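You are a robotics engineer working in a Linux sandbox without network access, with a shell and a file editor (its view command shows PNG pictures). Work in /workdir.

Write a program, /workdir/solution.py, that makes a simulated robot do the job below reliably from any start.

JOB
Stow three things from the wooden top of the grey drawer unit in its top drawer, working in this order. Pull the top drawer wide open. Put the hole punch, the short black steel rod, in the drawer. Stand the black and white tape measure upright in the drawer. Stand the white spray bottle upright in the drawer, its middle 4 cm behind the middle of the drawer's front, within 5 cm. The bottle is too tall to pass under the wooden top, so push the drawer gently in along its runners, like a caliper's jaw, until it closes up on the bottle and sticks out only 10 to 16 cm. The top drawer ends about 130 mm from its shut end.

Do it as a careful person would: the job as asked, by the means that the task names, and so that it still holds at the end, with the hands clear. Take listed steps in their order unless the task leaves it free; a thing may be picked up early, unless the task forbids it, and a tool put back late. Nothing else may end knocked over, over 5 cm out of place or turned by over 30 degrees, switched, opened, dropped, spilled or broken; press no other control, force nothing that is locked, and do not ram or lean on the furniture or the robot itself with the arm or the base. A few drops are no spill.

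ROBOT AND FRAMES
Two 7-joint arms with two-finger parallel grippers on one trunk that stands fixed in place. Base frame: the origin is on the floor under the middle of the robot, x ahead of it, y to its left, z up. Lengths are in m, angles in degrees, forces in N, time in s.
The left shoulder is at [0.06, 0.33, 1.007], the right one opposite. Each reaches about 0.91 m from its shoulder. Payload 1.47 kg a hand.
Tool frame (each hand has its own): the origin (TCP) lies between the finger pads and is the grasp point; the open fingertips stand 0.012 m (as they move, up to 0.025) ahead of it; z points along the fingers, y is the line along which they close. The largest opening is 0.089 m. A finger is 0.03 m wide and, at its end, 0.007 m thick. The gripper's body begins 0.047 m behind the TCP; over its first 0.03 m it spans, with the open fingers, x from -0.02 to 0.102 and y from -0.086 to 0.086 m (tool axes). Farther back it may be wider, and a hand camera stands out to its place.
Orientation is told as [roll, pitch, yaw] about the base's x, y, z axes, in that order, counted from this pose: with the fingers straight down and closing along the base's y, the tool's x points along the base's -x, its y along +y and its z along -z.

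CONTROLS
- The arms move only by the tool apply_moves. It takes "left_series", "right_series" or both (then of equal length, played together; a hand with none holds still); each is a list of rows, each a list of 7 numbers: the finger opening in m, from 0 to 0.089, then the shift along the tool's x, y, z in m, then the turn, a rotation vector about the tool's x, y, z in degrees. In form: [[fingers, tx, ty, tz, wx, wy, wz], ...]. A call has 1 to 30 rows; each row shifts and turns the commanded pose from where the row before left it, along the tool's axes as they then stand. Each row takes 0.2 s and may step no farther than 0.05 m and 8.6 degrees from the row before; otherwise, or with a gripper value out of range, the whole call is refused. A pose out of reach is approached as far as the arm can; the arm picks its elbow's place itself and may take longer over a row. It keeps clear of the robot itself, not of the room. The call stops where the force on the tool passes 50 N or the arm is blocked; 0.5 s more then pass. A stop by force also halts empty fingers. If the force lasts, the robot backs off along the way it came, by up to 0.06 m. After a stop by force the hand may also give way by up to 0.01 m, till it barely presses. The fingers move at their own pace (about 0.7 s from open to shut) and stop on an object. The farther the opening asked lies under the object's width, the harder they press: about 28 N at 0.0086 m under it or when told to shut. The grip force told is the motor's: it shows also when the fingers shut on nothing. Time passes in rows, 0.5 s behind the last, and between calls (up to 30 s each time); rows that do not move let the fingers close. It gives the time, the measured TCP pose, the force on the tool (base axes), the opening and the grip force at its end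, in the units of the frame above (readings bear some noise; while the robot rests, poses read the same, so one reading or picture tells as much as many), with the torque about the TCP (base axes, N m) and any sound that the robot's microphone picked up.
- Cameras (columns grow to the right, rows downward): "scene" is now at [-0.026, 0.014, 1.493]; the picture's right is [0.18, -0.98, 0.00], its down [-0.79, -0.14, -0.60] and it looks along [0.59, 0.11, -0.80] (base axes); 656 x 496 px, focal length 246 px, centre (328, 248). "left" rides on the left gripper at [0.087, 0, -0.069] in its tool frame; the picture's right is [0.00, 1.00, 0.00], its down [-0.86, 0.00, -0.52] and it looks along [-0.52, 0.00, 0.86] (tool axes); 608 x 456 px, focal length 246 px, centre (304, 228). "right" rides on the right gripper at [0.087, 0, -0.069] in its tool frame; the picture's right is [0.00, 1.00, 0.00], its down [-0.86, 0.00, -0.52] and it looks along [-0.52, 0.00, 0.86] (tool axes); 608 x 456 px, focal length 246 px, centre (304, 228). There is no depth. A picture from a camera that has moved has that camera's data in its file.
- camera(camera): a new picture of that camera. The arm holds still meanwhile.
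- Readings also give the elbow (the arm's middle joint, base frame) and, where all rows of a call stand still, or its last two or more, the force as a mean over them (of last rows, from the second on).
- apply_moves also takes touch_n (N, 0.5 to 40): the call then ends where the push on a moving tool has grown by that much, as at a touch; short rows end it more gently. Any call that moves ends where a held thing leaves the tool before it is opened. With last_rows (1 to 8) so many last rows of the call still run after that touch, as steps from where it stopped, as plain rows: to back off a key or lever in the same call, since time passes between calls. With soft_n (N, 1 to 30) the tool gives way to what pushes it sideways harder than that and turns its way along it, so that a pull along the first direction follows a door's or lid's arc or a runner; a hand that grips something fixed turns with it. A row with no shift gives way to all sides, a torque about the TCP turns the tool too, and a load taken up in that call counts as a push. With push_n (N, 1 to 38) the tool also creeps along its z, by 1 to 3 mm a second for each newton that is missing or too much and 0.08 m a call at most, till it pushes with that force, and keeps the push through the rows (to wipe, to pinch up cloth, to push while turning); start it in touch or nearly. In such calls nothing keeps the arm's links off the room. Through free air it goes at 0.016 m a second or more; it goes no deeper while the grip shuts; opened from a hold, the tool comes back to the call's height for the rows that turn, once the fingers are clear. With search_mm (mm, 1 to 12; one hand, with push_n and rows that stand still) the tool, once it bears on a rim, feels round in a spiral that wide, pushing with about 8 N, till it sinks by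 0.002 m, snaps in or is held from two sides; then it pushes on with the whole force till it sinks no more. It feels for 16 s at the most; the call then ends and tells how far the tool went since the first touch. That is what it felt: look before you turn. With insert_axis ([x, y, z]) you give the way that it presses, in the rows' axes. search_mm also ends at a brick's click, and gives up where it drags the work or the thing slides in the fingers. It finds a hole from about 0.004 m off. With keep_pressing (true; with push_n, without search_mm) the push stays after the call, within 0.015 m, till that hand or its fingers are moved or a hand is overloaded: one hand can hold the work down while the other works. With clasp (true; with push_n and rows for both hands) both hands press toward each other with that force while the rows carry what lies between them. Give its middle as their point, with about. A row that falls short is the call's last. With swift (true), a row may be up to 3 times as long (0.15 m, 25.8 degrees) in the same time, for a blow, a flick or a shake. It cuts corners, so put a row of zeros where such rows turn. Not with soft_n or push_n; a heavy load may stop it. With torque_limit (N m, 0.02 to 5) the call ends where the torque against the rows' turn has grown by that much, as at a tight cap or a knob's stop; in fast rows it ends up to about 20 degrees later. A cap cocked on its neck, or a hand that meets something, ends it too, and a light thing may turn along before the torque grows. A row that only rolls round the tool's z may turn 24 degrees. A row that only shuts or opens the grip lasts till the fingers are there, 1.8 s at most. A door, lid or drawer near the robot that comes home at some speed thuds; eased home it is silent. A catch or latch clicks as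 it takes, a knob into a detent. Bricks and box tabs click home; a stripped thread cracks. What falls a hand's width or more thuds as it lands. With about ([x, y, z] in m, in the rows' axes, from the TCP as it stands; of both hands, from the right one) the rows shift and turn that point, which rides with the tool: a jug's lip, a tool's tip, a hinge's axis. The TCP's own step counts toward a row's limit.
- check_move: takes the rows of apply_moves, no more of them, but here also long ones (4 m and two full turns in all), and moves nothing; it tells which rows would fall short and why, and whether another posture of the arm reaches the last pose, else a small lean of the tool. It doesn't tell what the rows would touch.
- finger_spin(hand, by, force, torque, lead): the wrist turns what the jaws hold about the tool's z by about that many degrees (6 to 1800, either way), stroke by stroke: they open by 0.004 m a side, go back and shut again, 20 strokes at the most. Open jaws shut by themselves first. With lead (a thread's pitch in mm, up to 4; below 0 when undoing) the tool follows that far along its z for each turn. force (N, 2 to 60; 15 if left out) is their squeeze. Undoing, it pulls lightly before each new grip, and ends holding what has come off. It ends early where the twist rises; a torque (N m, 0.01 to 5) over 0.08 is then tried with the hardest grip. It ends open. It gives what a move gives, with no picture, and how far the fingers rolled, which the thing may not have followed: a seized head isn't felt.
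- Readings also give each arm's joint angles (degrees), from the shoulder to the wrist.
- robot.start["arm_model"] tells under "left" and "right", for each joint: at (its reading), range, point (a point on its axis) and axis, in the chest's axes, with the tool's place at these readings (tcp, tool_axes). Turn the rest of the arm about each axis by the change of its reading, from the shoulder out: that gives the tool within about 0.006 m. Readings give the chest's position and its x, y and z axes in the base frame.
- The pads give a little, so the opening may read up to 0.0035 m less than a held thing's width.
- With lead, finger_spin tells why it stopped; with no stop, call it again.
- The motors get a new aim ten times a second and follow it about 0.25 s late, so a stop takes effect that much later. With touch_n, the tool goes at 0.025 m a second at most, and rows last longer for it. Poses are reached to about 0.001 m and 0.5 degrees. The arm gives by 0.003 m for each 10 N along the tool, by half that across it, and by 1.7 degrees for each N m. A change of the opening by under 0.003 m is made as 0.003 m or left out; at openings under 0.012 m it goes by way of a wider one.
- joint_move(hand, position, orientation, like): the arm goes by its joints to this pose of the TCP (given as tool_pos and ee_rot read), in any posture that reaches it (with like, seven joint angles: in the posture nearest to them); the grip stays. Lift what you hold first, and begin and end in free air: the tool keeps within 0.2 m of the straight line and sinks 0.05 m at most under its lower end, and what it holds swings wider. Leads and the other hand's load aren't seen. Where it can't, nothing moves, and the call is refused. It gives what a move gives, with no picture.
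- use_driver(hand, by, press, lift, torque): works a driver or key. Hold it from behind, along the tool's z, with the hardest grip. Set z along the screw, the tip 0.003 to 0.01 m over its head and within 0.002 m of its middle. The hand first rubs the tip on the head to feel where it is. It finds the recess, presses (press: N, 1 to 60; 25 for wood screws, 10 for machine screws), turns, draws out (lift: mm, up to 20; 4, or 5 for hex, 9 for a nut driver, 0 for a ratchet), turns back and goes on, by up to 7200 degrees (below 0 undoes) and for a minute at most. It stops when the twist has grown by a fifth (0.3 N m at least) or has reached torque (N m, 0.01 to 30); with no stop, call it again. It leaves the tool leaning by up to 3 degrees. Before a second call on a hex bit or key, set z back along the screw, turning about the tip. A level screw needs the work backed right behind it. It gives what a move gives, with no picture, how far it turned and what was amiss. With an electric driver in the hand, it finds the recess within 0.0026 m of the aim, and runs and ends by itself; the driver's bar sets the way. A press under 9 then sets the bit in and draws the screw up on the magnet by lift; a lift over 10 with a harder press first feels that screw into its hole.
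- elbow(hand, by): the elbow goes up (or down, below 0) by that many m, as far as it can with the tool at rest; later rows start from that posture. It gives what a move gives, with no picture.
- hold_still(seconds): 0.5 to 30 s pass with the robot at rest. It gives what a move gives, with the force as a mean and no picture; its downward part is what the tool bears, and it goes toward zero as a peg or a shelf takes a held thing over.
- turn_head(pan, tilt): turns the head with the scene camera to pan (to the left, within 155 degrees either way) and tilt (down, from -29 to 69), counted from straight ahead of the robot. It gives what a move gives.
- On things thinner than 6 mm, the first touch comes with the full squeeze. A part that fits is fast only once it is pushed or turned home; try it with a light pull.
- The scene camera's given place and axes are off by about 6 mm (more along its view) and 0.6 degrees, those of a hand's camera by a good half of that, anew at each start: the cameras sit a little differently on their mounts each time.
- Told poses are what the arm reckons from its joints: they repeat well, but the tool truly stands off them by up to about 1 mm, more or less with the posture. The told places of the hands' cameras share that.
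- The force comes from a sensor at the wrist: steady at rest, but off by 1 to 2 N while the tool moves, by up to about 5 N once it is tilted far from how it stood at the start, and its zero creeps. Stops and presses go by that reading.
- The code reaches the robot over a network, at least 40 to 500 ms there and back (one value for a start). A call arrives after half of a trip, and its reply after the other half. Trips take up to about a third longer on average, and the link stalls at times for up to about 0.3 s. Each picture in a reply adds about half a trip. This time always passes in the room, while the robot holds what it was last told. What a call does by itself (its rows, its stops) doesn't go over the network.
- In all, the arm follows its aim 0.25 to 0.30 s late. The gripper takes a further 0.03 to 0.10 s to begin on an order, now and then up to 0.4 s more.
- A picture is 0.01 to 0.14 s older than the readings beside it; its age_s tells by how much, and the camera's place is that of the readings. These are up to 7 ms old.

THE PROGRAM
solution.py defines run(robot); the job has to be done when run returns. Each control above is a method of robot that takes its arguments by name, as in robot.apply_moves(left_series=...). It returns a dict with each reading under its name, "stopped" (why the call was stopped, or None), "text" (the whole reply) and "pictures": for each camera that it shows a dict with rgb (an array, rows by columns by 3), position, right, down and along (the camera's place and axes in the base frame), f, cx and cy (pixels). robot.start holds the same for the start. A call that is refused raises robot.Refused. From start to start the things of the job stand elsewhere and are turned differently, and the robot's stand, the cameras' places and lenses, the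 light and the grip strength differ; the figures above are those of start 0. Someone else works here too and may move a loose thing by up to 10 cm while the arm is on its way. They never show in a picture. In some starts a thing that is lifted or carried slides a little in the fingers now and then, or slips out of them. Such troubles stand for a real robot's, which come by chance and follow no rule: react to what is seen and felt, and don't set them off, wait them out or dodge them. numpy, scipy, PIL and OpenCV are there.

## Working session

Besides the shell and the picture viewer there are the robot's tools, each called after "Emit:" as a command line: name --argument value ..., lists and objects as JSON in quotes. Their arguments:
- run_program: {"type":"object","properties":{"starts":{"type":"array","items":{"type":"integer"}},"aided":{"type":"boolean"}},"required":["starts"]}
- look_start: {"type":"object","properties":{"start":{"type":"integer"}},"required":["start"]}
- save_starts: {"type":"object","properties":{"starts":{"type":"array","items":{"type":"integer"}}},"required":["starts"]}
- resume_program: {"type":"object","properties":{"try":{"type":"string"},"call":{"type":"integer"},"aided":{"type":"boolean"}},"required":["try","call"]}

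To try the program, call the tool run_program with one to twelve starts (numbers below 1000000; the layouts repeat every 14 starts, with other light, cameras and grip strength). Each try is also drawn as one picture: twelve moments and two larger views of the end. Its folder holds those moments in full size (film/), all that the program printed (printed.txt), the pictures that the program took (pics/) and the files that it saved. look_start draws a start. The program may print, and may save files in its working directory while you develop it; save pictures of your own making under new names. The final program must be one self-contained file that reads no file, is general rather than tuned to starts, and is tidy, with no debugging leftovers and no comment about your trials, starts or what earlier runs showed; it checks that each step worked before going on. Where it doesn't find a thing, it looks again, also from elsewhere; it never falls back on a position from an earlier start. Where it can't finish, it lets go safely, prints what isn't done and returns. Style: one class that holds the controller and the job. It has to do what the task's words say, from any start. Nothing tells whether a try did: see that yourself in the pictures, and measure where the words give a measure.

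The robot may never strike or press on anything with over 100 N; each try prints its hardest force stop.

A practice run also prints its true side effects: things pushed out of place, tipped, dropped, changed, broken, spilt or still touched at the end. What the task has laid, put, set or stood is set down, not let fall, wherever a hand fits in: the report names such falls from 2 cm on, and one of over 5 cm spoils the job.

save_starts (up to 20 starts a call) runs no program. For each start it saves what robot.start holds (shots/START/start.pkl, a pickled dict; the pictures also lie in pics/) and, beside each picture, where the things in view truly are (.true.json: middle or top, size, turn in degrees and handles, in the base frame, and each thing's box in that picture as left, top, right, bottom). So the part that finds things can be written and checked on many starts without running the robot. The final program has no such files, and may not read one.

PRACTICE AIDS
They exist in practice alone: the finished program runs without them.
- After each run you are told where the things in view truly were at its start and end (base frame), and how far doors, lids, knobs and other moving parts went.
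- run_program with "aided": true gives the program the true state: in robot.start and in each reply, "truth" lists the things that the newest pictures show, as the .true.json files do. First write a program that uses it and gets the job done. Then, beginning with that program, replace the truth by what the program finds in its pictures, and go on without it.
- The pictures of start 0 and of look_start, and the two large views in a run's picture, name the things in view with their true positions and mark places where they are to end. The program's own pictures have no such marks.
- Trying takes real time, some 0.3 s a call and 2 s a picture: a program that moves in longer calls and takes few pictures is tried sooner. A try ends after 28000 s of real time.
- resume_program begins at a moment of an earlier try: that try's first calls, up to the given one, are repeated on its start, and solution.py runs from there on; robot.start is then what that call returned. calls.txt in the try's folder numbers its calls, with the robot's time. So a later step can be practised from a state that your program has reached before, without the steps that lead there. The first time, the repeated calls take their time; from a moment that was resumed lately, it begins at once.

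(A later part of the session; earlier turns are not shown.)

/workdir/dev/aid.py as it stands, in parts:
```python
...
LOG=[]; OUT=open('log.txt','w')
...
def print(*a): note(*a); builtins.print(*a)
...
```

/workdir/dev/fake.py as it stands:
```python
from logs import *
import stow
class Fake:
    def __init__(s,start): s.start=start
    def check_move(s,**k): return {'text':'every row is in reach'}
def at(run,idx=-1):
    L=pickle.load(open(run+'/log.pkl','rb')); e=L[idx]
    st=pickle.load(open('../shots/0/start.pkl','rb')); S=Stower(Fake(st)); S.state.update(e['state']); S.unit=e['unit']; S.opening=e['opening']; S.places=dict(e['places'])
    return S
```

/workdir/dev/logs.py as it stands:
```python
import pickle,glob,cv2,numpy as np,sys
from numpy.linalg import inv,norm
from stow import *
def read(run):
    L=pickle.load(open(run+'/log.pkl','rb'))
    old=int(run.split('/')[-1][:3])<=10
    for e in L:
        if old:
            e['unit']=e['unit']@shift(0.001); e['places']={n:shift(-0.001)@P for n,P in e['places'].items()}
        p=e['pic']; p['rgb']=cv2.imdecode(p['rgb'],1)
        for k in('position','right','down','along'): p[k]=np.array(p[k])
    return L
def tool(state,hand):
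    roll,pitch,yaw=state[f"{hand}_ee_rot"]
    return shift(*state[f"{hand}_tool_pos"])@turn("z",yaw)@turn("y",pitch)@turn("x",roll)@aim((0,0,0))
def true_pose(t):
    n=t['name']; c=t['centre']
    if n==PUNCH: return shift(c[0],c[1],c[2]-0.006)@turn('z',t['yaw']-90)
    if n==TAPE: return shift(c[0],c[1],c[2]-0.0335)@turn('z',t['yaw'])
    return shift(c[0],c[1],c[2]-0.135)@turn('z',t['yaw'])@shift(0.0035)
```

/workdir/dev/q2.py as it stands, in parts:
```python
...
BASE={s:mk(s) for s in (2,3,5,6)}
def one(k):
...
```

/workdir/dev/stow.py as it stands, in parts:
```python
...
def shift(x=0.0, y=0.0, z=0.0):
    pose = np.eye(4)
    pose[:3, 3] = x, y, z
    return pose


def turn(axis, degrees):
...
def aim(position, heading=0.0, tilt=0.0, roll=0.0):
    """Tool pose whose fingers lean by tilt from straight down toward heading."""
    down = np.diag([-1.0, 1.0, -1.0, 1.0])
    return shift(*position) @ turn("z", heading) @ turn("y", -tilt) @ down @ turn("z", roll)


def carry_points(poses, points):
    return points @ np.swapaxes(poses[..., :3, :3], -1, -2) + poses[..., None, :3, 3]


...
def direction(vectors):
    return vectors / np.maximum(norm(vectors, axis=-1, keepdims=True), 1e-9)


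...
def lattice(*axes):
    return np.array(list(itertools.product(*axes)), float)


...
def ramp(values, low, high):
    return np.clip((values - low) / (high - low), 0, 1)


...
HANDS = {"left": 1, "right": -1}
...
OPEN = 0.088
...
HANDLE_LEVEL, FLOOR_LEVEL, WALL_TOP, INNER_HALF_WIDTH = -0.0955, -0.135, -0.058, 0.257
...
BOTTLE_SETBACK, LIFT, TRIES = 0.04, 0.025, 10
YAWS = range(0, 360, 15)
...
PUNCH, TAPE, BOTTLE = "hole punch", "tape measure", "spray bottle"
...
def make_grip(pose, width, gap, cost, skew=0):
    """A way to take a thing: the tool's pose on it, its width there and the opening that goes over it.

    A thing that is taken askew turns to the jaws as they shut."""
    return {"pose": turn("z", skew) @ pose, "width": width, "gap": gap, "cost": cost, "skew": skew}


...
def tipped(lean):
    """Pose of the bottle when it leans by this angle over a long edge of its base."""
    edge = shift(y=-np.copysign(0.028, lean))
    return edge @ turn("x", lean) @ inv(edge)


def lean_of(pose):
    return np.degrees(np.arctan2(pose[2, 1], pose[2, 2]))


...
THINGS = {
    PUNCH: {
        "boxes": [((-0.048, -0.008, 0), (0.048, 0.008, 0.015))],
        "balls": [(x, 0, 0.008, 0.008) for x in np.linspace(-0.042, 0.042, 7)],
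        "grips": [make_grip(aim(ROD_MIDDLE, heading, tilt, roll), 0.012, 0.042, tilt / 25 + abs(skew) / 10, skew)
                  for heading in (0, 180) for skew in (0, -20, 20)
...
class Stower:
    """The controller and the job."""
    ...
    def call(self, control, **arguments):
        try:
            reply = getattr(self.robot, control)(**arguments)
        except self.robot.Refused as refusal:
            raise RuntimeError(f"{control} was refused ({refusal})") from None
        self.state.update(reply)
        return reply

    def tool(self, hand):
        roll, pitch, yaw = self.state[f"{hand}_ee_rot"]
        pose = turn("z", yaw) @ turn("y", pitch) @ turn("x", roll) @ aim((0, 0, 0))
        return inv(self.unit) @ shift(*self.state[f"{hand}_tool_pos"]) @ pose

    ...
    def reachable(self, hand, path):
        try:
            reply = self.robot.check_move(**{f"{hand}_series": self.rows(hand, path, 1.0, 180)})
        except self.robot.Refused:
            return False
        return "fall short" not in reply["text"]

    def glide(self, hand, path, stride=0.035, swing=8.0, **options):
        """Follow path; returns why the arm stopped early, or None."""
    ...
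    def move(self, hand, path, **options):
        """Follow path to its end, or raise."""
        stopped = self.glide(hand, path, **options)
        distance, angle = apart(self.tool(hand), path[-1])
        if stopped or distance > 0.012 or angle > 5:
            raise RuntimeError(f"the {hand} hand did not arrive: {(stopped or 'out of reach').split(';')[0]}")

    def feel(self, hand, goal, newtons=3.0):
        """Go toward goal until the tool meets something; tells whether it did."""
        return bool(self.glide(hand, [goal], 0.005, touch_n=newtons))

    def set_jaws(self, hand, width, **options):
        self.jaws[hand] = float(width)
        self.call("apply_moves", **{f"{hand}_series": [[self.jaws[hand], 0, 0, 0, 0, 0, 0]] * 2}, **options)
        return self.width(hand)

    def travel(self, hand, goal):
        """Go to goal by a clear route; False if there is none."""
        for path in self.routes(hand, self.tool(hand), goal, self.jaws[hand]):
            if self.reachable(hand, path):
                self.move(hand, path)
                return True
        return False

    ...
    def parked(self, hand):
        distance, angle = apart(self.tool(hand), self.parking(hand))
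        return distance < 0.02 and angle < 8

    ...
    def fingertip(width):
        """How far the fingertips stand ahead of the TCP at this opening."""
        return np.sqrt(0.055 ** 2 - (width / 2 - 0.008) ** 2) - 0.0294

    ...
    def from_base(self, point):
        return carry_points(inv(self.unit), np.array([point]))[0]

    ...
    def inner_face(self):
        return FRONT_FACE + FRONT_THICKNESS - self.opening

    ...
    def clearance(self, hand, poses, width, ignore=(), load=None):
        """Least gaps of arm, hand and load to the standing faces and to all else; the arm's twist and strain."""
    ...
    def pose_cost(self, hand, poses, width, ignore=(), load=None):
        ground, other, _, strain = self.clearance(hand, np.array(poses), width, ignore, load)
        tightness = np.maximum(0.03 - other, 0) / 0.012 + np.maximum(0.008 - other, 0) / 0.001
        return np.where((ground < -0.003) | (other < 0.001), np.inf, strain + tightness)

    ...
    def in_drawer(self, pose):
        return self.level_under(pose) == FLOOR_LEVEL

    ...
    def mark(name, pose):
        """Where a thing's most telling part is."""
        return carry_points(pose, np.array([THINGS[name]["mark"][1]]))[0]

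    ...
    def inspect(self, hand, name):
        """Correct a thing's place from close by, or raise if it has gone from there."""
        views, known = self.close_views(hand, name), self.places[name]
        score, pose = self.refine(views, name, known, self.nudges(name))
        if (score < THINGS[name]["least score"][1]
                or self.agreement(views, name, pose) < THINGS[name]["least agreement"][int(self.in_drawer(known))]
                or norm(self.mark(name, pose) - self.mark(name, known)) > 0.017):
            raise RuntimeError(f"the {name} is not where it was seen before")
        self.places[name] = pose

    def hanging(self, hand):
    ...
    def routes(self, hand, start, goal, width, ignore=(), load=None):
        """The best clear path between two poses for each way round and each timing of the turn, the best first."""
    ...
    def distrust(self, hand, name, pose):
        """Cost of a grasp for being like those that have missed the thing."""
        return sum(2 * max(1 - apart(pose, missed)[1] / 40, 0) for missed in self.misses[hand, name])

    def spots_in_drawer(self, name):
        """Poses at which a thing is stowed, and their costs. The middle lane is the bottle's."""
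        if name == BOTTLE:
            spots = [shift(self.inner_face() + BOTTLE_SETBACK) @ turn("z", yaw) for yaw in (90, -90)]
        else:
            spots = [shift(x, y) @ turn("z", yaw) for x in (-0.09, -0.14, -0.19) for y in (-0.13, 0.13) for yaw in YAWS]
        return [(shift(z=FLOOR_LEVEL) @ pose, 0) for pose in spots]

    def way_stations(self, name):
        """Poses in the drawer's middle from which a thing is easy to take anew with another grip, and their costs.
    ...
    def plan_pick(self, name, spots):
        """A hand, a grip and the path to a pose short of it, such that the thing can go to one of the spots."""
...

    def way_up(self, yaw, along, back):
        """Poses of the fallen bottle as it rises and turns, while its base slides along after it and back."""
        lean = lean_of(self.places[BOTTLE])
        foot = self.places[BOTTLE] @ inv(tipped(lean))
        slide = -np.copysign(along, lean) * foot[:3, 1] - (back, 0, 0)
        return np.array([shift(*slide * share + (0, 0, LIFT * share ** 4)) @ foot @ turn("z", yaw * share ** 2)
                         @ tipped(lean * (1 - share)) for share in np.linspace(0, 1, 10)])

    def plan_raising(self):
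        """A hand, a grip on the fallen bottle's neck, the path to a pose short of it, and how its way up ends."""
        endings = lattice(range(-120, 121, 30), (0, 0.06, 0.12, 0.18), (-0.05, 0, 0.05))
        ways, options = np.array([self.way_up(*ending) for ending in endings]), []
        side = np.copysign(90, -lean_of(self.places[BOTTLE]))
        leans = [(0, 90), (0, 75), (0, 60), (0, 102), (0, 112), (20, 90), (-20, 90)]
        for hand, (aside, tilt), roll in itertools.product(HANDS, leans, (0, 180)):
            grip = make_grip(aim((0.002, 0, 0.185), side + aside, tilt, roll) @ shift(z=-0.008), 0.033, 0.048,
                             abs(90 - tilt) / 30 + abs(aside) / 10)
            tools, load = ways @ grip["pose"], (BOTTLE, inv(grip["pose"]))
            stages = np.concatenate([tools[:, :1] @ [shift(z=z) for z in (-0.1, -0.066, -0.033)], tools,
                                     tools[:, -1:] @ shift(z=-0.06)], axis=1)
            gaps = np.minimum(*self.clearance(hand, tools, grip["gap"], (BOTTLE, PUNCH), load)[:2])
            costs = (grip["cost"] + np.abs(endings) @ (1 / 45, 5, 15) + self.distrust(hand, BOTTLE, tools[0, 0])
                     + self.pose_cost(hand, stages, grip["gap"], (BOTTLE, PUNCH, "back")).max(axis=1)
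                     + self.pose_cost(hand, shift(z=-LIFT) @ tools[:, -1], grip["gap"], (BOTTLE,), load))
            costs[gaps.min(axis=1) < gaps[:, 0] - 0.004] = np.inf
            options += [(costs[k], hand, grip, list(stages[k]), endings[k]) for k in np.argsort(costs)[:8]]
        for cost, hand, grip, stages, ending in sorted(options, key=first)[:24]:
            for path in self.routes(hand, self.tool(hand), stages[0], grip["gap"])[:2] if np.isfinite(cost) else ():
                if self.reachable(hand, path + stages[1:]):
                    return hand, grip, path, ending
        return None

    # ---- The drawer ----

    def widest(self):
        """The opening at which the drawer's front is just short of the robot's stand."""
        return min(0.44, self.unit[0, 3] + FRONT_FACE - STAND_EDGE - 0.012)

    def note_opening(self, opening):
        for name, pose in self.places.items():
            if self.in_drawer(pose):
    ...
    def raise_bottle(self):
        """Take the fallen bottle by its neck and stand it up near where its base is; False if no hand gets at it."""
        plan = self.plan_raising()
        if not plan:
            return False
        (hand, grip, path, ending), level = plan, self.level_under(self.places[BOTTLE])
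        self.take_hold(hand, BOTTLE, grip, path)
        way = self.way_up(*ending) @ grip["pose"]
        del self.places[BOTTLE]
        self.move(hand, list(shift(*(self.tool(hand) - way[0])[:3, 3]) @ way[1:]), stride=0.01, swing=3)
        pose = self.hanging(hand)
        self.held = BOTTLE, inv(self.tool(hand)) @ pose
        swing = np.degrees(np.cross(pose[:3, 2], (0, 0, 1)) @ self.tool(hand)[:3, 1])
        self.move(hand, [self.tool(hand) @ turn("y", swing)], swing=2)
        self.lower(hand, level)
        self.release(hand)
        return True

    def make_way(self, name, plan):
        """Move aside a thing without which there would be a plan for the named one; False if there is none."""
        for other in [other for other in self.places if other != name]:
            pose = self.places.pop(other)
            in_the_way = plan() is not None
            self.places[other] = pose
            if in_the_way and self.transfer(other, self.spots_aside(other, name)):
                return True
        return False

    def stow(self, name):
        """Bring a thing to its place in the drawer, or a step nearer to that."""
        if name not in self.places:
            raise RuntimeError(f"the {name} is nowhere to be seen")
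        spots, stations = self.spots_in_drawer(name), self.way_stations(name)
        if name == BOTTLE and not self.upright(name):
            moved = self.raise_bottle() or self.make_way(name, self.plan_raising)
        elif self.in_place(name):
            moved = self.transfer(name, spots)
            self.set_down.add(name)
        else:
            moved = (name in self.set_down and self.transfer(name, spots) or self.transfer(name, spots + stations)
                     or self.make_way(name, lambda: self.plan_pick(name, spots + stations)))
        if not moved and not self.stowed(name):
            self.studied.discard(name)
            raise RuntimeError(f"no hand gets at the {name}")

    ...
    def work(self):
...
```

```bash
cd /workdir/dev; export OMP_NUM_THREADS=1 OPENBLAS_NUM_THREADS=1; cat > q3.py <<'E'
import sys; sys.argv=sys.argv[:1]
from q2 import *
for k in (17,30,56):
    one(k); S=BASE[(3,6)[k%2]]; P=S.places[BOTTLE]; print(k,'neck',carry_points(P,np.array([[0,0,0.185]])))
    side=np.copysign(90,-lean_of(P))
    for hand,tilt,roll in itertools.product(['left'],(90,102,112),(0,180)):
        grip = make_grip(aim((0.002, 0, 0.185), side, tilt, roll) @ shift(z=-0.008), 0.033, 0.048, 0)
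        for e in ((0,0.06,0),(60,0.06,0),(-60,0.06,0),(-90,0.12,0)):
            w=S.way_up(*e)@grip['pose']; g,o,tw,st=S.clearance(hand,w,0.048,(BOTTLE,PUNCH,'back')); g2,o2,_,_=S.clearance(hand,w,0.048,(BOTTLE,PUNCH),(BOTTLE,inv(grip['pose'])))
            print('  ',hand,tilt,roll,e,'g',(1000*g).astype(int)[::2],'o',(1000*o).astype(int)[::2],'load',(1000*np.minimum(g2,o2)).astype(int),'st',st.max().round(1))
E
python q3.py | head -52
```

```text
17 neck [[-0.054  0.011 -0.107]]
   left 90 0 (0, 0.06, 0) g [-16  48  67 118 103] o [16 69 98 68 32] load [-16  -1 -17   1  12  13  15  16  20  18] st 0.8
   left 90 0 (60, 0.06, 0) g [-16  47  65 118 103] o [16 68 96 71 55] load [-16  -1 -17   0  12  13  15  16  20  25] st 0.2
   left 90 0 (-60, 0.06, 0) g [-16  47  66 118 103] o [16 69 97 69 51] load [-16  -1 -17   0  12  13  15  16  20  25] st 6.5
   left 90 0 (-90, 0.12, 0) g [-16  35  41  92 103] o [ 16  55  73 109 123] load [-16  -8 -17  -5  12  13  15  16  20  25] st 5.1
   left 90 180 (0, 0.06, 0) g [-28  37  67 120 151] o [-28  65  98 101  57] load [-28  -3 -17   1  12  13  15  16  20  25] st 1.0
   left 90 180 (60, 0.06, 0) g [-28  37  65 119 151] o [-28  65  96 103  75] load [-28  -3 -17   0  12  13  15  16  20  25] st 0.1
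   left 90 180 (-60, 0.06, 0) g [-28  37  66 120 151] o [-28  65  97 101  72] load [-28  -3 -17   0  12  13  15  16  20  25] st 8.4
   left 90 180 (-90, 0.12, 0) g [-28  35  41  92 125] o [-28  55  73 126 123] load [-28  -8 -17  -5  12  13  15  16  20  25] st 6.9
   left 102 0 (0, 0.06, 0) g [ 6 48 68 94 84] o [39 68 99 70 44] load [ -3  -1 -17   1  12  13  15  16  20  24] st 1.1
   left 102 0 (60, 0.06, 0) g [ 6 47 66 94 84] o [39 67 98 72 41] load [ -3  -1 -17   0  12  13  15  16  20   0] st 0.3
   left 102 0 (-60, 0.06, 0) g [ 6 47 66 94 84] o [39 68 98 70 42] load [ -3  -1 -17   0  12  13  15  16  20   0] st inf
   left 102 0 (-90, 0.12, 0) g [ 6 35 41 90 84] o [ 39  54  74 108  65] load [ -3  -8 -17  -5  12  13  15  16  20  24] st 5.0
   left 102 180 (0, 0.06, 0) g [-28  48  68 122 129] o [ -6  68 100  85  44] load [-28  -1 -17   1  12  13  15  16  20  24] st 1.7
   left 102 180 (60, 0.06, 0) g [-28  47  66 120 129] o [-6 67 98 88 41] load [-28  -1 -17   0  12  13  15  16  20   0] st 0.3
   left 102 180 (-60, 0.06, 0) g [-28  47  66 121 129] o [-6 68 98 86 42] load [-28  -1 -17   0  12  13  15  16  20   0] st inf
   left 102 180 (-90, 0.12, 0) g [-28  35  41  90 118] o [ -6  54  74 108  65] load [-28  -8 -17  -5  12  13  15  16  20  24] st 7.0
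   left 112 0 (0, 0.06, 0) g [ 9 46 69 76 71] o [ 58  68 101  55   9] load [ -3  -1 -17   1  12  13  15  16   9  -8] st 1.3
   left 112 0 (60, 0.06, 0) g [ 9 45 67 76 71] o [58 67 99 56 -6] load [ -3  -1 -17   0  12  13  15  16  -6 -41] st 0.7
   left 112 0 (-60, 0.06, 0) g [ 9 46 67 76 71] o [ 58  67 100  56  -5] load [ -3  -1 -17   0  12  13  15  16  -5 -46] st 6.6
   left 112 0 (-90, 0.12, 0) g [ 9 34 43 76 71] o [58 54 76 66 20] load [ -3  -8 -17  -5  12  13  15  16  20 -22] st 5.2
   left 112 180 (0, 0.06, 0) g [-20  46  69 120 111] o [ 14  68 101  55   9] load [-20  -1 -17   1  12  13  15  16   9  -8] st 2.1
   left 112 180 (60, 0.06, 0) g [-20  45  67 118 103] o [14 67 99 56 -6] load [-20  -1 -17   0  12  13  15  16  -6 -41] st 0.7
   left 112 180 (-60, 0.06, 0) g [-20  46  67 120 105] o [ 14  67 100  56  -5] load [-20  -1 -17   0  12  13  15  16  -5 -46] st 8.7
   left 112 180 (-90, 0.12, 0) g [-20  34  43  89  98] o [14 54 76 66 20] load [-20  -8 -17  -5  12  13  15  16  20 -22] st 7.3
30 neck [[-0.058  0.064 -0.107]]
   left 90 0 (0, 0.06, 0) g [-11  49  69 118 103] o [20 71 56 25 -2] load [-11   1 -16   3  12  13  15  10  -2 -11] st 0.4
   left 90 0 (60, 0.06, 0) g [-11  49  70 118 103] o [20 71 56 27 11] load [-11   1 -16   4  12  13  15  16  11  17] st 0.3
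   left 90 0 (-60, 0.06, 0) g [-11  50  69 118 103] o [20 72 56 25  2] load [-11   1 -16   4  12  13  15  12   2   0] st inf
   left 90 0 (-90, 0.12, 0) g [-11  38  43  92 103] o [20 59 75 58 66] load [-11  -5 -17  -5  12  13  15  16  20  25] st inf
   left 90 180 (0, 0.06, 0) g [-28  38  69 121 151] o [-28  67 100  69  45] load [-28  -3 -16   3  12  13  15  16  20  25] st 0.6
   left 90 180 (60, 0.06, 0) g [-28  38  70 125 151] o [-28  68  99  71  49] load [-28  -3 -16   4  12  13  15  16  20  23] st 0.3
   left 90 180 (-60, 0.06, 0) g [-28  38  69 122 151] o [-28  67 101  69  46] load [-28  -3 -16   4  12  13  15  16  20  25] st inf
   left 90 180 (-90, 0.12, 0) g [-28  37  43  92 130] o [-28  59  75  92  86] load [-28  -5 -17  -5  12  13  15  16  20  25] st inf
   left 102 0 (0, 0.06, 0) g [10 49 69 94 84] o [44 70 47 18 -8] load [  0   1 -16   3  12  13  15   4  -8 -18] st 0.7
   left 102 0 (60, 0.06, 0) g [10 49 71 94 84] o [44 70 46 20 12] load [  0   1 -16   4  12  13  15  13  12   0] st 0.6
   left 102 0 (-60, 0.06, 0) g [10 50 70 94 84] o [44 71 46 18  2] load [  0   1 -16   4  12  13  15   7   2   6] st inf
   left 102 0 (-90, 0.12, 0) g [10 39 44 90 84] o [44 58 71 57 42] load [  0  -5 -17  -5  12  13  15  16  20  25] st inf
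   left 102 180 (0, 0.06, 0) g [-28  49  69 123 129] o [-2 70 80 48 23] load [-28   1 -16   3  12  13  15  16  20  13] st 1.0
   left 102 180 (60, 0.06, 0) g [-28  49  71 126 129] o [-2 70 79 50 30] load [-28   1 -16   4  12  13  15  16  20   0] st 0.6
   left 102 180 (-60, 0.06, 0) g [-28  50  70 123 129] o [-2 71 79 48 24] load [-28   1 -16   4  12  13  15  16  20  17] st inf
   left 102 180 (-90, 0.12, 0) g [-28  39  44  90 127] o [-2 58 77 75 42] load [-28  -5 -17  -5  12  13  15  16  20  25] st inf
   left 112 0 (0, 0.06, 0) g [ 9 48 71 76 71] o [63 70 48 26  5] load [  0   1 -16   3  12  13  15  16   5  -3] st 0.9
   left 112 0 (60, 0.06, 0) g [ 9 48 72 76 71] o [63 70 47 27  3] load [  0   1 -16   4  12  13  15  16   3 -46] st 0.7
   left 112 0 (-60, 0.06, 0) g [ 9 48 71 76 71] o [63 70 48 25 13] load [  0   1 -16   4  12  13  15  16  13 -16] st inf
   left 112 0 (-90, 0.12, 0) g [ 9 38 45 76 71] o [63 58 74 55 -3] load [  0  -5 -17  -5  12  13  15  16  -3  -7] st inf
   left 112 180 (0, 0.06, 0) g [-16  48  71 121 111] o [18 70 66 34  6] load [-16   1 -16   3  12  13  15  16   6  -2] st 1.4
   left 112 180 (60, 0.06, 0) g [-16  48  72 124 111] o [18 70 65 36  3] load [-16   1 -16   4  12  13  15  16   3 -46] st 0.7
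   left 112 180 (-60, 0.06, 0) g [-16  48  71 122 111] o [18 70 66 34 12] load [-16   1 -16   4  12  13  15  16  12 -16] st inf
   left 112 180 (-90, 0.12, 0) g [-16  38  45  89  98] o [18 58 78 55 -3] load [-16  -5 -17  -5  12  13  15  16  -3  -7] st inf
56 neck [[-0.039  0.141 -0.107]]
   left 90 0 (0, 0.06, 0) g [-23  21  37  87 103] o [10 43 70 60 29] load [-23 -20 -20  -5  12  13  15  16  20  16] st 0.0Exception ignored on flushing sys.stdout:
BrokenPipeError: [Errno 32] Broken pipe
```

```bash
cd /workdir/dev; export OMP_NUM_THREADS=1 OPENBLAS_NUM_THREADS=1; python - <<'E'
s=open('stow.py').read()
old=s[s.index('    def way_up(self, yaw, along, back):'):s.index('    # ---- The drawer ----')]
new='''    def way_up(self, yaw, along, back, early):
        """Poses of the fallen bottle as it rises, while its base slides along after it.

        It also turns and moves back: late or, if early, before it has risen much."""
        lean, shares = lean_of(self.places[BOTTLE]), np.linspace(0, 1, 13)
        foot = self.places[BOTTLE] @ inv(tipped(lean))
        slide = -np.copysign(along, lean) * foot[:3, 1]
        timing = (np.maximum(1.5 * shares - 0.5, shares / 4), ramp(shares, 0, 0.4)) if early else (shares, shares ** 2)
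        return np.array([shift(*slide * risen + (-back * turned, 0, LIFT * risen ** 4)) @ foot @ turn("z", yaw * turned)
                         @ tipped(lean * (1 - risen)) for risen, turned in zip(*timing)])

    def plan_raising(self):
        """A hand, a grip on the fallen bottle's neck, the path to a pose short of it, and the choice of its way up."""
        choices = lattice(range(-120, 121, 30), (0, 0.06, 0.12, 0.18), (0, 0.04, 0.08), (0, 1))
        ways, options = np.array([self.way_up(*choice) for choice in choices]), []
        side = np.copysign(90, -lean_of(self.places[BOTTLE]))
        leans = [(0, 90), (0, 75), (0, 60), (0, 103), (20, 90), (-20, 90)]
        for hand, (aside, tilt), roll in itertools.product(HANDS, leans, (0, 180)):
            grip = make_grip(aim((0.002, 0, 0.185), side + aside, tilt, roll) @ shift(z=-0.008), 0.033, 0.048,
                             abs(90 - tilt) / 30 + abs(aside) / 10)
            tools, load = ways @ grip["pose"], (BOTTLE, inv(grip["pose"]))
            stages = np.concatenate([tools[:, :1] @ [shift(z=z) for z in (-0.1, -0.066, -0.033)], tools,
                                     tools[:, -1:] @ shift(z=-0.06)], axis=1)
            gaps = np.minimum(*self.clearance(hand, tools, grip["gap"], (BOTTLE, PUNCH), load)[:2])
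            costs = (grip["cost"] + np.abs(choices) @ (1 / 45, 5, 15, 2) + self.distrust(hand, BOTTLE, tools[0, 0])
                     + self.pose_cost(hand, stages, grip["gap"], (BOTTLE, PUNCH, "back")).max(axis=1)
                     + self.pose_cost(hand, shift(z=-LIFT) @ tools[:, -1], grip["gap"], (BOTTLE,), load))
            costs[gaps.min(axis=1) < gaps[:, 0] - 0.004] = np.inf
            options += [(costs[k], hand, grip, list(stages[k]), choices[k])
                        for k in np.argsort(costs)[:8] if np.isfinite(costs[k])]
        for _, hand, grip, stages, choice in sorted(options, key=first)[:24]:
            for path in self.routes(hand, self.tool(hand), stages[0], grip["gap"])[:2]:
                if self.reachable(hand, path + stages[1:]):
                    return hand, grip, path, choice
        return None

'''
s=s.replace(old,new).replace("(hand, grip, path, ending), level = plan","(hand, grip, path, choice), level = plan").replace("self.way_up(*ending)","self.way_up(*choice)")
open('stow.py','w').write(s)
E
timeout 500 python q2.py; awk 'length>120' stow.py
```

```text
2 None 2.8
3 ('right', 0.0, array([-60.  ,   0.12,   0.  ,   0.  ])) 3.0
5 ('left', 0.5, array([30.  ,  0.18,  0.  ,  0.  ])) 3.2
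6 ('left', 0.0, array([30.  ,  0.12,  0.  ,  0.  ])) 3.0
48 53 60
(2, False, False, [-0.23, 0.14], [0.97, -0.25], np.float64(-0.29), None)
(8, False, False, [-0.22, 0.02], [0.89, 0.46], np.float64(-0.29), None)
(17, False, False, [-0.24, 0.01], [1.0, 0.01], np.float64(-0.34), None)
(27, False, False, [0.0, -0.09], [-0.17, 0.99], np.float64(-0.34), None)
(30, False, False, [-0.24, 0.04], [0.99, 0.11], np.float64(-0.29), None)
(41, False, False, [-0.24, 0.04], [0.99, -0.17], np.float64(-0.34), None)
(50, False, False, [-0.22, -0.04], [0.96, 0.27], np.float64(-0.29), None)
```

```bash
cd /workdir/dev; export OMP_NUM_THREADS=1 OPENBLAS_NUM_THREADS=1; cat > q4.py <<'E'
import sys; sys.argv=sys.argv[:1]
from q2 import *
XS=(0.03,0.0,-0.02,-0.04,-0.06,-0.09,-0.15,-0.2,-0.24); YS=(0,-0.1,-0.16,-0.19,-0.215)
def cell(a):
    name,rest,x,y=a; S=BASE[3]; n=0
    for yaw in range(10,360,60):
        S.places={BOTTLE:shift(0.15,0.2)}
        R=THINGS[name]['rests'][rest]; S.places[name]=shift(x,y,FLOOR_LEVEL)@turn('z',yaw)@R
        n+=bool(S.plan_pick(name,S.spots_in_drawer(name)+S.way_stations(name)))
    return n
if __name__=='__main__':
    for name,rest in ((TAPE,1),(TAPE,0)):
        with Pool(2) as p: R=p.map(cell,[(name,rest,x,y) for x in XS for y in YS])
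        print(name,rest,YS)
        for x,r in zip(XS,np.reshape(R,(len(XS),-1))): print(x,r)
E
time timeout 570 python q4.py
```

```text
tape measure 1 (0, -0.1, -0.16, -0.19, -0.215)
0.03 [0 0 0 0 0]
0.0 [2 2 0 0 0]
-0.02 [5 5 2 0 0]
-0.04 [6 6 6 2 0]
-0.06 [6 6 6 3 1]
-0.09 [6 6 6 6 4]
-0.15 [6 6 6 6 4]
-0.2 [6 6 6 4 2]
-0.24 [5 5 5 1 0]
tape measure 0 (0, -0.1, -0.16, -0.19, -0.215)
0.03 [0 0 0 0 0]
0.0 [0 0 0 0 0]
-0.02 [6 6 6 2 0]
-0.04 [6 6 6 2 0]
-0.06 [6 6 6 2 0]
-0.09 [6 6 6 6 4]
-0.15 [6 6 6 6 4]
-0.2 [6 6 6 4 2]
-0.24 [4 4 4 0 0]
real	2m58.525s
user	5m46.723s
sys	0m0.245s
```

```bash
cd /workdir/dev; export OMP_NUM_THREADS=1 OPENBLAS_NUM_THREADS=1; python - <<'E'
s=open('stow.py').read()
s=s.replace('''    def make_way(self, name, plan):''','''    def drag(self, name):
        """Press shut fingers on a thing that lies by the drawer's edge and draw it inward; False if none get there."""
        x, y, z = self.mark(name, self.places[name])
        inward, options = shift(*0.07 * direction(np.array([self.inner_face() / 2 - x, -y, 0]))), []
        for hand, heading, tilt, roll in itertools.product(HANDS, YAWS, (15, 30, 45, 60), (0, 180)):
            corner = shift(-np.copysign(0.015, roll - 90), 0, -self.fingertip(0))
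            pose = aim((x, y, 2 * z - FLOOR_LEVEL), heading, tilt, roll) @ corner
            over = shift(z=0.012) @ pose
            stages = [*(over @ shift(z=-back) for back in (0.1, 0.05, 0)), pose, inward @ pose]
            options.append((tilt / 30 + self.pose_cost(hand, stages, 0, (name,)).max(), hand, stages))
        for cost, hand, (hover, _, over, pose, _) in sorted(options, key=first)[:8]:
            if np.isfinite(cost) and self.travel(hand, hover):
                self.set_jaws(hand, 0)
                self.move(hand, [over], stride=0.015)
                if self.feel(hand, shift(z=-0.012) @ pose, 6):
                    self.glide(hand, [inward @ self.tool(hand)], 0.005)
                self.move(hand, [shift(z=0.012) @ self.tool(hand), inward @ hover], stride=0.015)
                del self.places[name]
                self.studied.discard(name)
                return True
        return False

    def make_way(self, name, plan):''')
s=s.replace('''                     or self.make_way(name, lambda: self.plan_pick(name, spots + stations)))''','''                     or self.make_way(name, lambda: self.plan_pick(name, spots + stations))
                     or self.in_drawer(self.places[name]) and self.drag(name))''')
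s=s.replace('''            spots = [shift(x, y) @ turn("z", yaw) for x in (-0.09, -0.14, -0.19) for y in (-0.13, 0.13) for yaw in YAWS]
        return [(shift(z=FLOOR_LEVEL) @ pose, 0) for pose in spots]''','''            spots = [shift(x, y) @ turn("z", yaw) for x in (-0.11, -0.15, -0.19) for y in (-0.13, 0.13) for yaw in YAWS]
        return [(shift(z=FLOOR_LEVEL) @ pose, 0) for pose in spots]''')
s=s.replace('''                or norm(self.mark(name, pose) - self.mark(name, known)) > 0.017):
            raise''','''                or norm(self.mark(name, pose) - self.mark(name, known)) > 0.017):
            self.set_down.discard(name)
            self.studied.discard(name)
            raise''')
open('stow.py','w').write(s)
E
cat > q5.py <<'E'
from fake import *
for roll in (0,180):
    corner = shift(-np.copysign(0.015, roll - 90), 0, -Stower.fingertip(0)); P=aim((0,0,0),0,45,roll)@corner
    print(roll,carry_points(P,np.array([(x,0,Stower.fingertip(0)) for x in(-0.015,0.015)])).round(3))
E
python q5.py; grep -n "camera\|apply" ../runs/021_start8/calls.txt | sed -n 1,3p | cut -c1-150; grep -n "hold_still" ../runs/021_start*/calls.txt | cut -c1-120
```

```text
0 [[ 0.     0.     0.   ]
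 [-0.021  0.    -0.021]]
180 [[-0.021 -0.    -0.021]
 [ 0.     0.     0.   ]]
1:1 0.2 s camera
2:2 0.5 s camera
3:3 0.8 s camera
../runs/021_start0/calls.txt:78:78 148.8 s hold_still
../runs/021_start0/calls.txt:144:144 267.9 s hold_still
../runs/021_start1/calls.txt:81:81 157.7 s hold_still
../runs/021_start1/calls.txt:146:146 282.7 s hold_still
../runs/021_start2/calls.txt:99:99 180.2 s hold_still
../runs/021_start2/calls.txt:195:195 344.9 s hold_still
../runs/021_start3/calls.txt:82:82 165.2 s hold_still
../runs/021_start3/calls.txt:150:150 294.3 s hold_still
../runs/021_start4/calls.txt:81:81 152.8 s hold_still
../runs/021_start4/calls.txt:146:146 275.9 s hold_still
../runs/021_start5/calls.txt:78:78 159.1 s hold_still
../runs/021_start5/calls.txt:141:141 283.7 s hold_still
../runs/021_start6/calls.txt:82:82 162.8 s hold_still
../runs/021_start6/calls.txt:181:181 336.7 s hold_still
../runs/021_start7/calls.txt:79:79 161.1 s hold_still
../runs/021_start7/calls.txt:144:144 290.7 s hold_still
../runs/021_start8/calls.txt:81:81 161.3 s hold_still
../runs/021_start8/calls.txt:215:215 529.8 s hold_still
../runs/021_start9/calls.txt:81:81 155.0 s hold_still
../runs/021_start9/calls.txt:125:125 235.4 s hold_still
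```

```bash
cd /workdir/dev; sed -i 's/corner = shift(-np.copysign(0.015, roll - 90)/corner = shift(np.copysign(0.015, roll - 90)/' stow.py; cat res1.py; cat > mkres.py <<'E'
"""mkres.py RUN : writes ../solution.py that goes on from the state of that run's last record (development only)"""
import sys,pickle
from stow import *
run=sys.argv[1]; k=int(sys.argv[2]) if len(sys.argv)>2 else -1
e=pickle.load(open(f'../runs/{run}/log.pkl','rb'))[k]
st=pickle.load(open('../shots/0/start.pkl','rb'))
done=sys.argv[3].split(',') if len(sys.argv)>3 else []
src=open('stow.py').read()+open('aid.py').read()+f'''
class Resumed(Logged):
    def shoulder(self,hand): return self.from_base(np.add({ {h:list(map(float,st['arm_model'][h]['point'][1])) for h in HANDS} }[hand],{list(map(float,st['chest position']))}))
    def find_unit(self):
        self.lasttruth={{}}; self.unit=np.array({e['unit'].tolist()}); self.opening={float(e['opening'])}; self.ajar=self.unit_touched=True
        self.call('hold_still',seconds=0.5); self.set_down={{{','.join(done)}}} or set()
        for h in HANDS:
            if not self.parked(h): self.set_jaws(h,OPEN); self.glide(h,[shift(z=0.05)@self.tool(h)])
def run(robot):
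    try: Resumed(robot).work()
    except Exception: print(traceback.format_exc()[-900:])
    finally: pickle.dump(LOG,open('log.pkl','wb'))
'''
open('../solution.py','w').write(src)
E
python mkres.py 021_start8 24 PUNCH; sed -n 80,92p ../runs/021_start8/calls.txt
```

```text
class Resumed(Logged):
    def shoulder(self,hand):
        st=pickle.load(open('/workdir/shots/11/start.pkl','rb')) if 'arm_model' not in self.robot.start else self.robot.start
        if not hasattr(self,'sh'): self.sh={h:np.add(st["arm_model"][h]["point"][1], st["chest position"]) for h in HANDS}
        return carry_points(inv(self.unit), self.sh[hand][None])[0]
    def find_unit(self):
        self.lasttruth={}
        self.unit=shift(0.48972,-0.05375,0.8951); self.opening=0.34501; self.ajar=self.unit_touched=True
        self.places={TAPE:shift(-0.08985,-0.12831,-0.135)@turn('z',74.7),PUNCH:shift(-0.08917,0.1305,-0.135)@turn('z',90),BOTTLE:shift(-0.06867,0.001,-0.135)@turn('z',90)}
        self.set_down={TAPE,PUNCH}
def run(robot):
    note(list(robot.start))
    try: Resumed(robot).work()
    except Exception: print(traceback.format_exc()[-900:])
    finally: pickle.dump(LOG,open('log.pkl','wb'))
80 159.7 s apply_moves
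81 161.3 s hold_still
82 162.8 s apply_moves
83 164.1 s apply_moves
84 166.6 s apply_moves
85 166.9 s check_move
86 169.4 s apply_moves
87 169.6 s camera
88 169.9 s camera
89 170.3 s camera
90 175.3 s check_move
91 182.0 s apply_moves
92 188.3 s apply_moves
```

Emit:
resume_program --try "021_start8" --call 86 --aided true

```text
start 8: the program ran to its end; ended at 738 s after 229 calls; force stops 0; side effects: none; picture: runs/022_start8/film.png
truly, at the start (base frame, m): top drawer middle [0.775, -0.1, 0.779], slid to 0.0 (shut 0.0, open 0.475); hole punch middle [0.648, -0.103, 0.901], turned 180.0 degrees; tape measure middle [0.68, -0.246, 0.928], turned 107.0 degrees; spray bottle middle [0.737, -0.039, 1.03], turned 97.0 degrees; spray bottle trigger middle [0.741, -0.075, 1.12], turned to -0.0 degrees (shut 0.0, open 20.0)
truly, at the end (base frame, m): top drawer middle [0.65, -0.1, 0.779], slid to 0.1248 (shut 0.0, open 0.475); tape measure middle [0.62, 0.027, 0.794], turned -150.0 degrees; spray bottle middle [0.513, -0.104, 0.895], turned -90.0 degrees; spray bottle trigger middle [0.513, -0.067, 0.986], turned to -0.0 degrees (shut 0.0, open 20.0)
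truly, parts that move: top drawer slides from 0 (shut) to 475 (open) mm: 0 at the start, 0 to 393.8 on the way, 124.8 at the end; spray bottle trigger turns from 0 (shut) to 20 (open) degrees: -0 at the start, -0 to -0 on the way, -0 at the end; second drawer slides from 0 (shut) to 475 (open) mm: 0 at the start, 0 to 0 on the way, 0 at the end; third drawer slides from 0 (shut) to 475 (open) mm: 0 at the start, 0 to 0 on the way, 0 at the end
Trouble: the left hand did not arrive: stopped in row 27 (left hand): the arm was blocked (upper arm on something outside).
The job is done.
```

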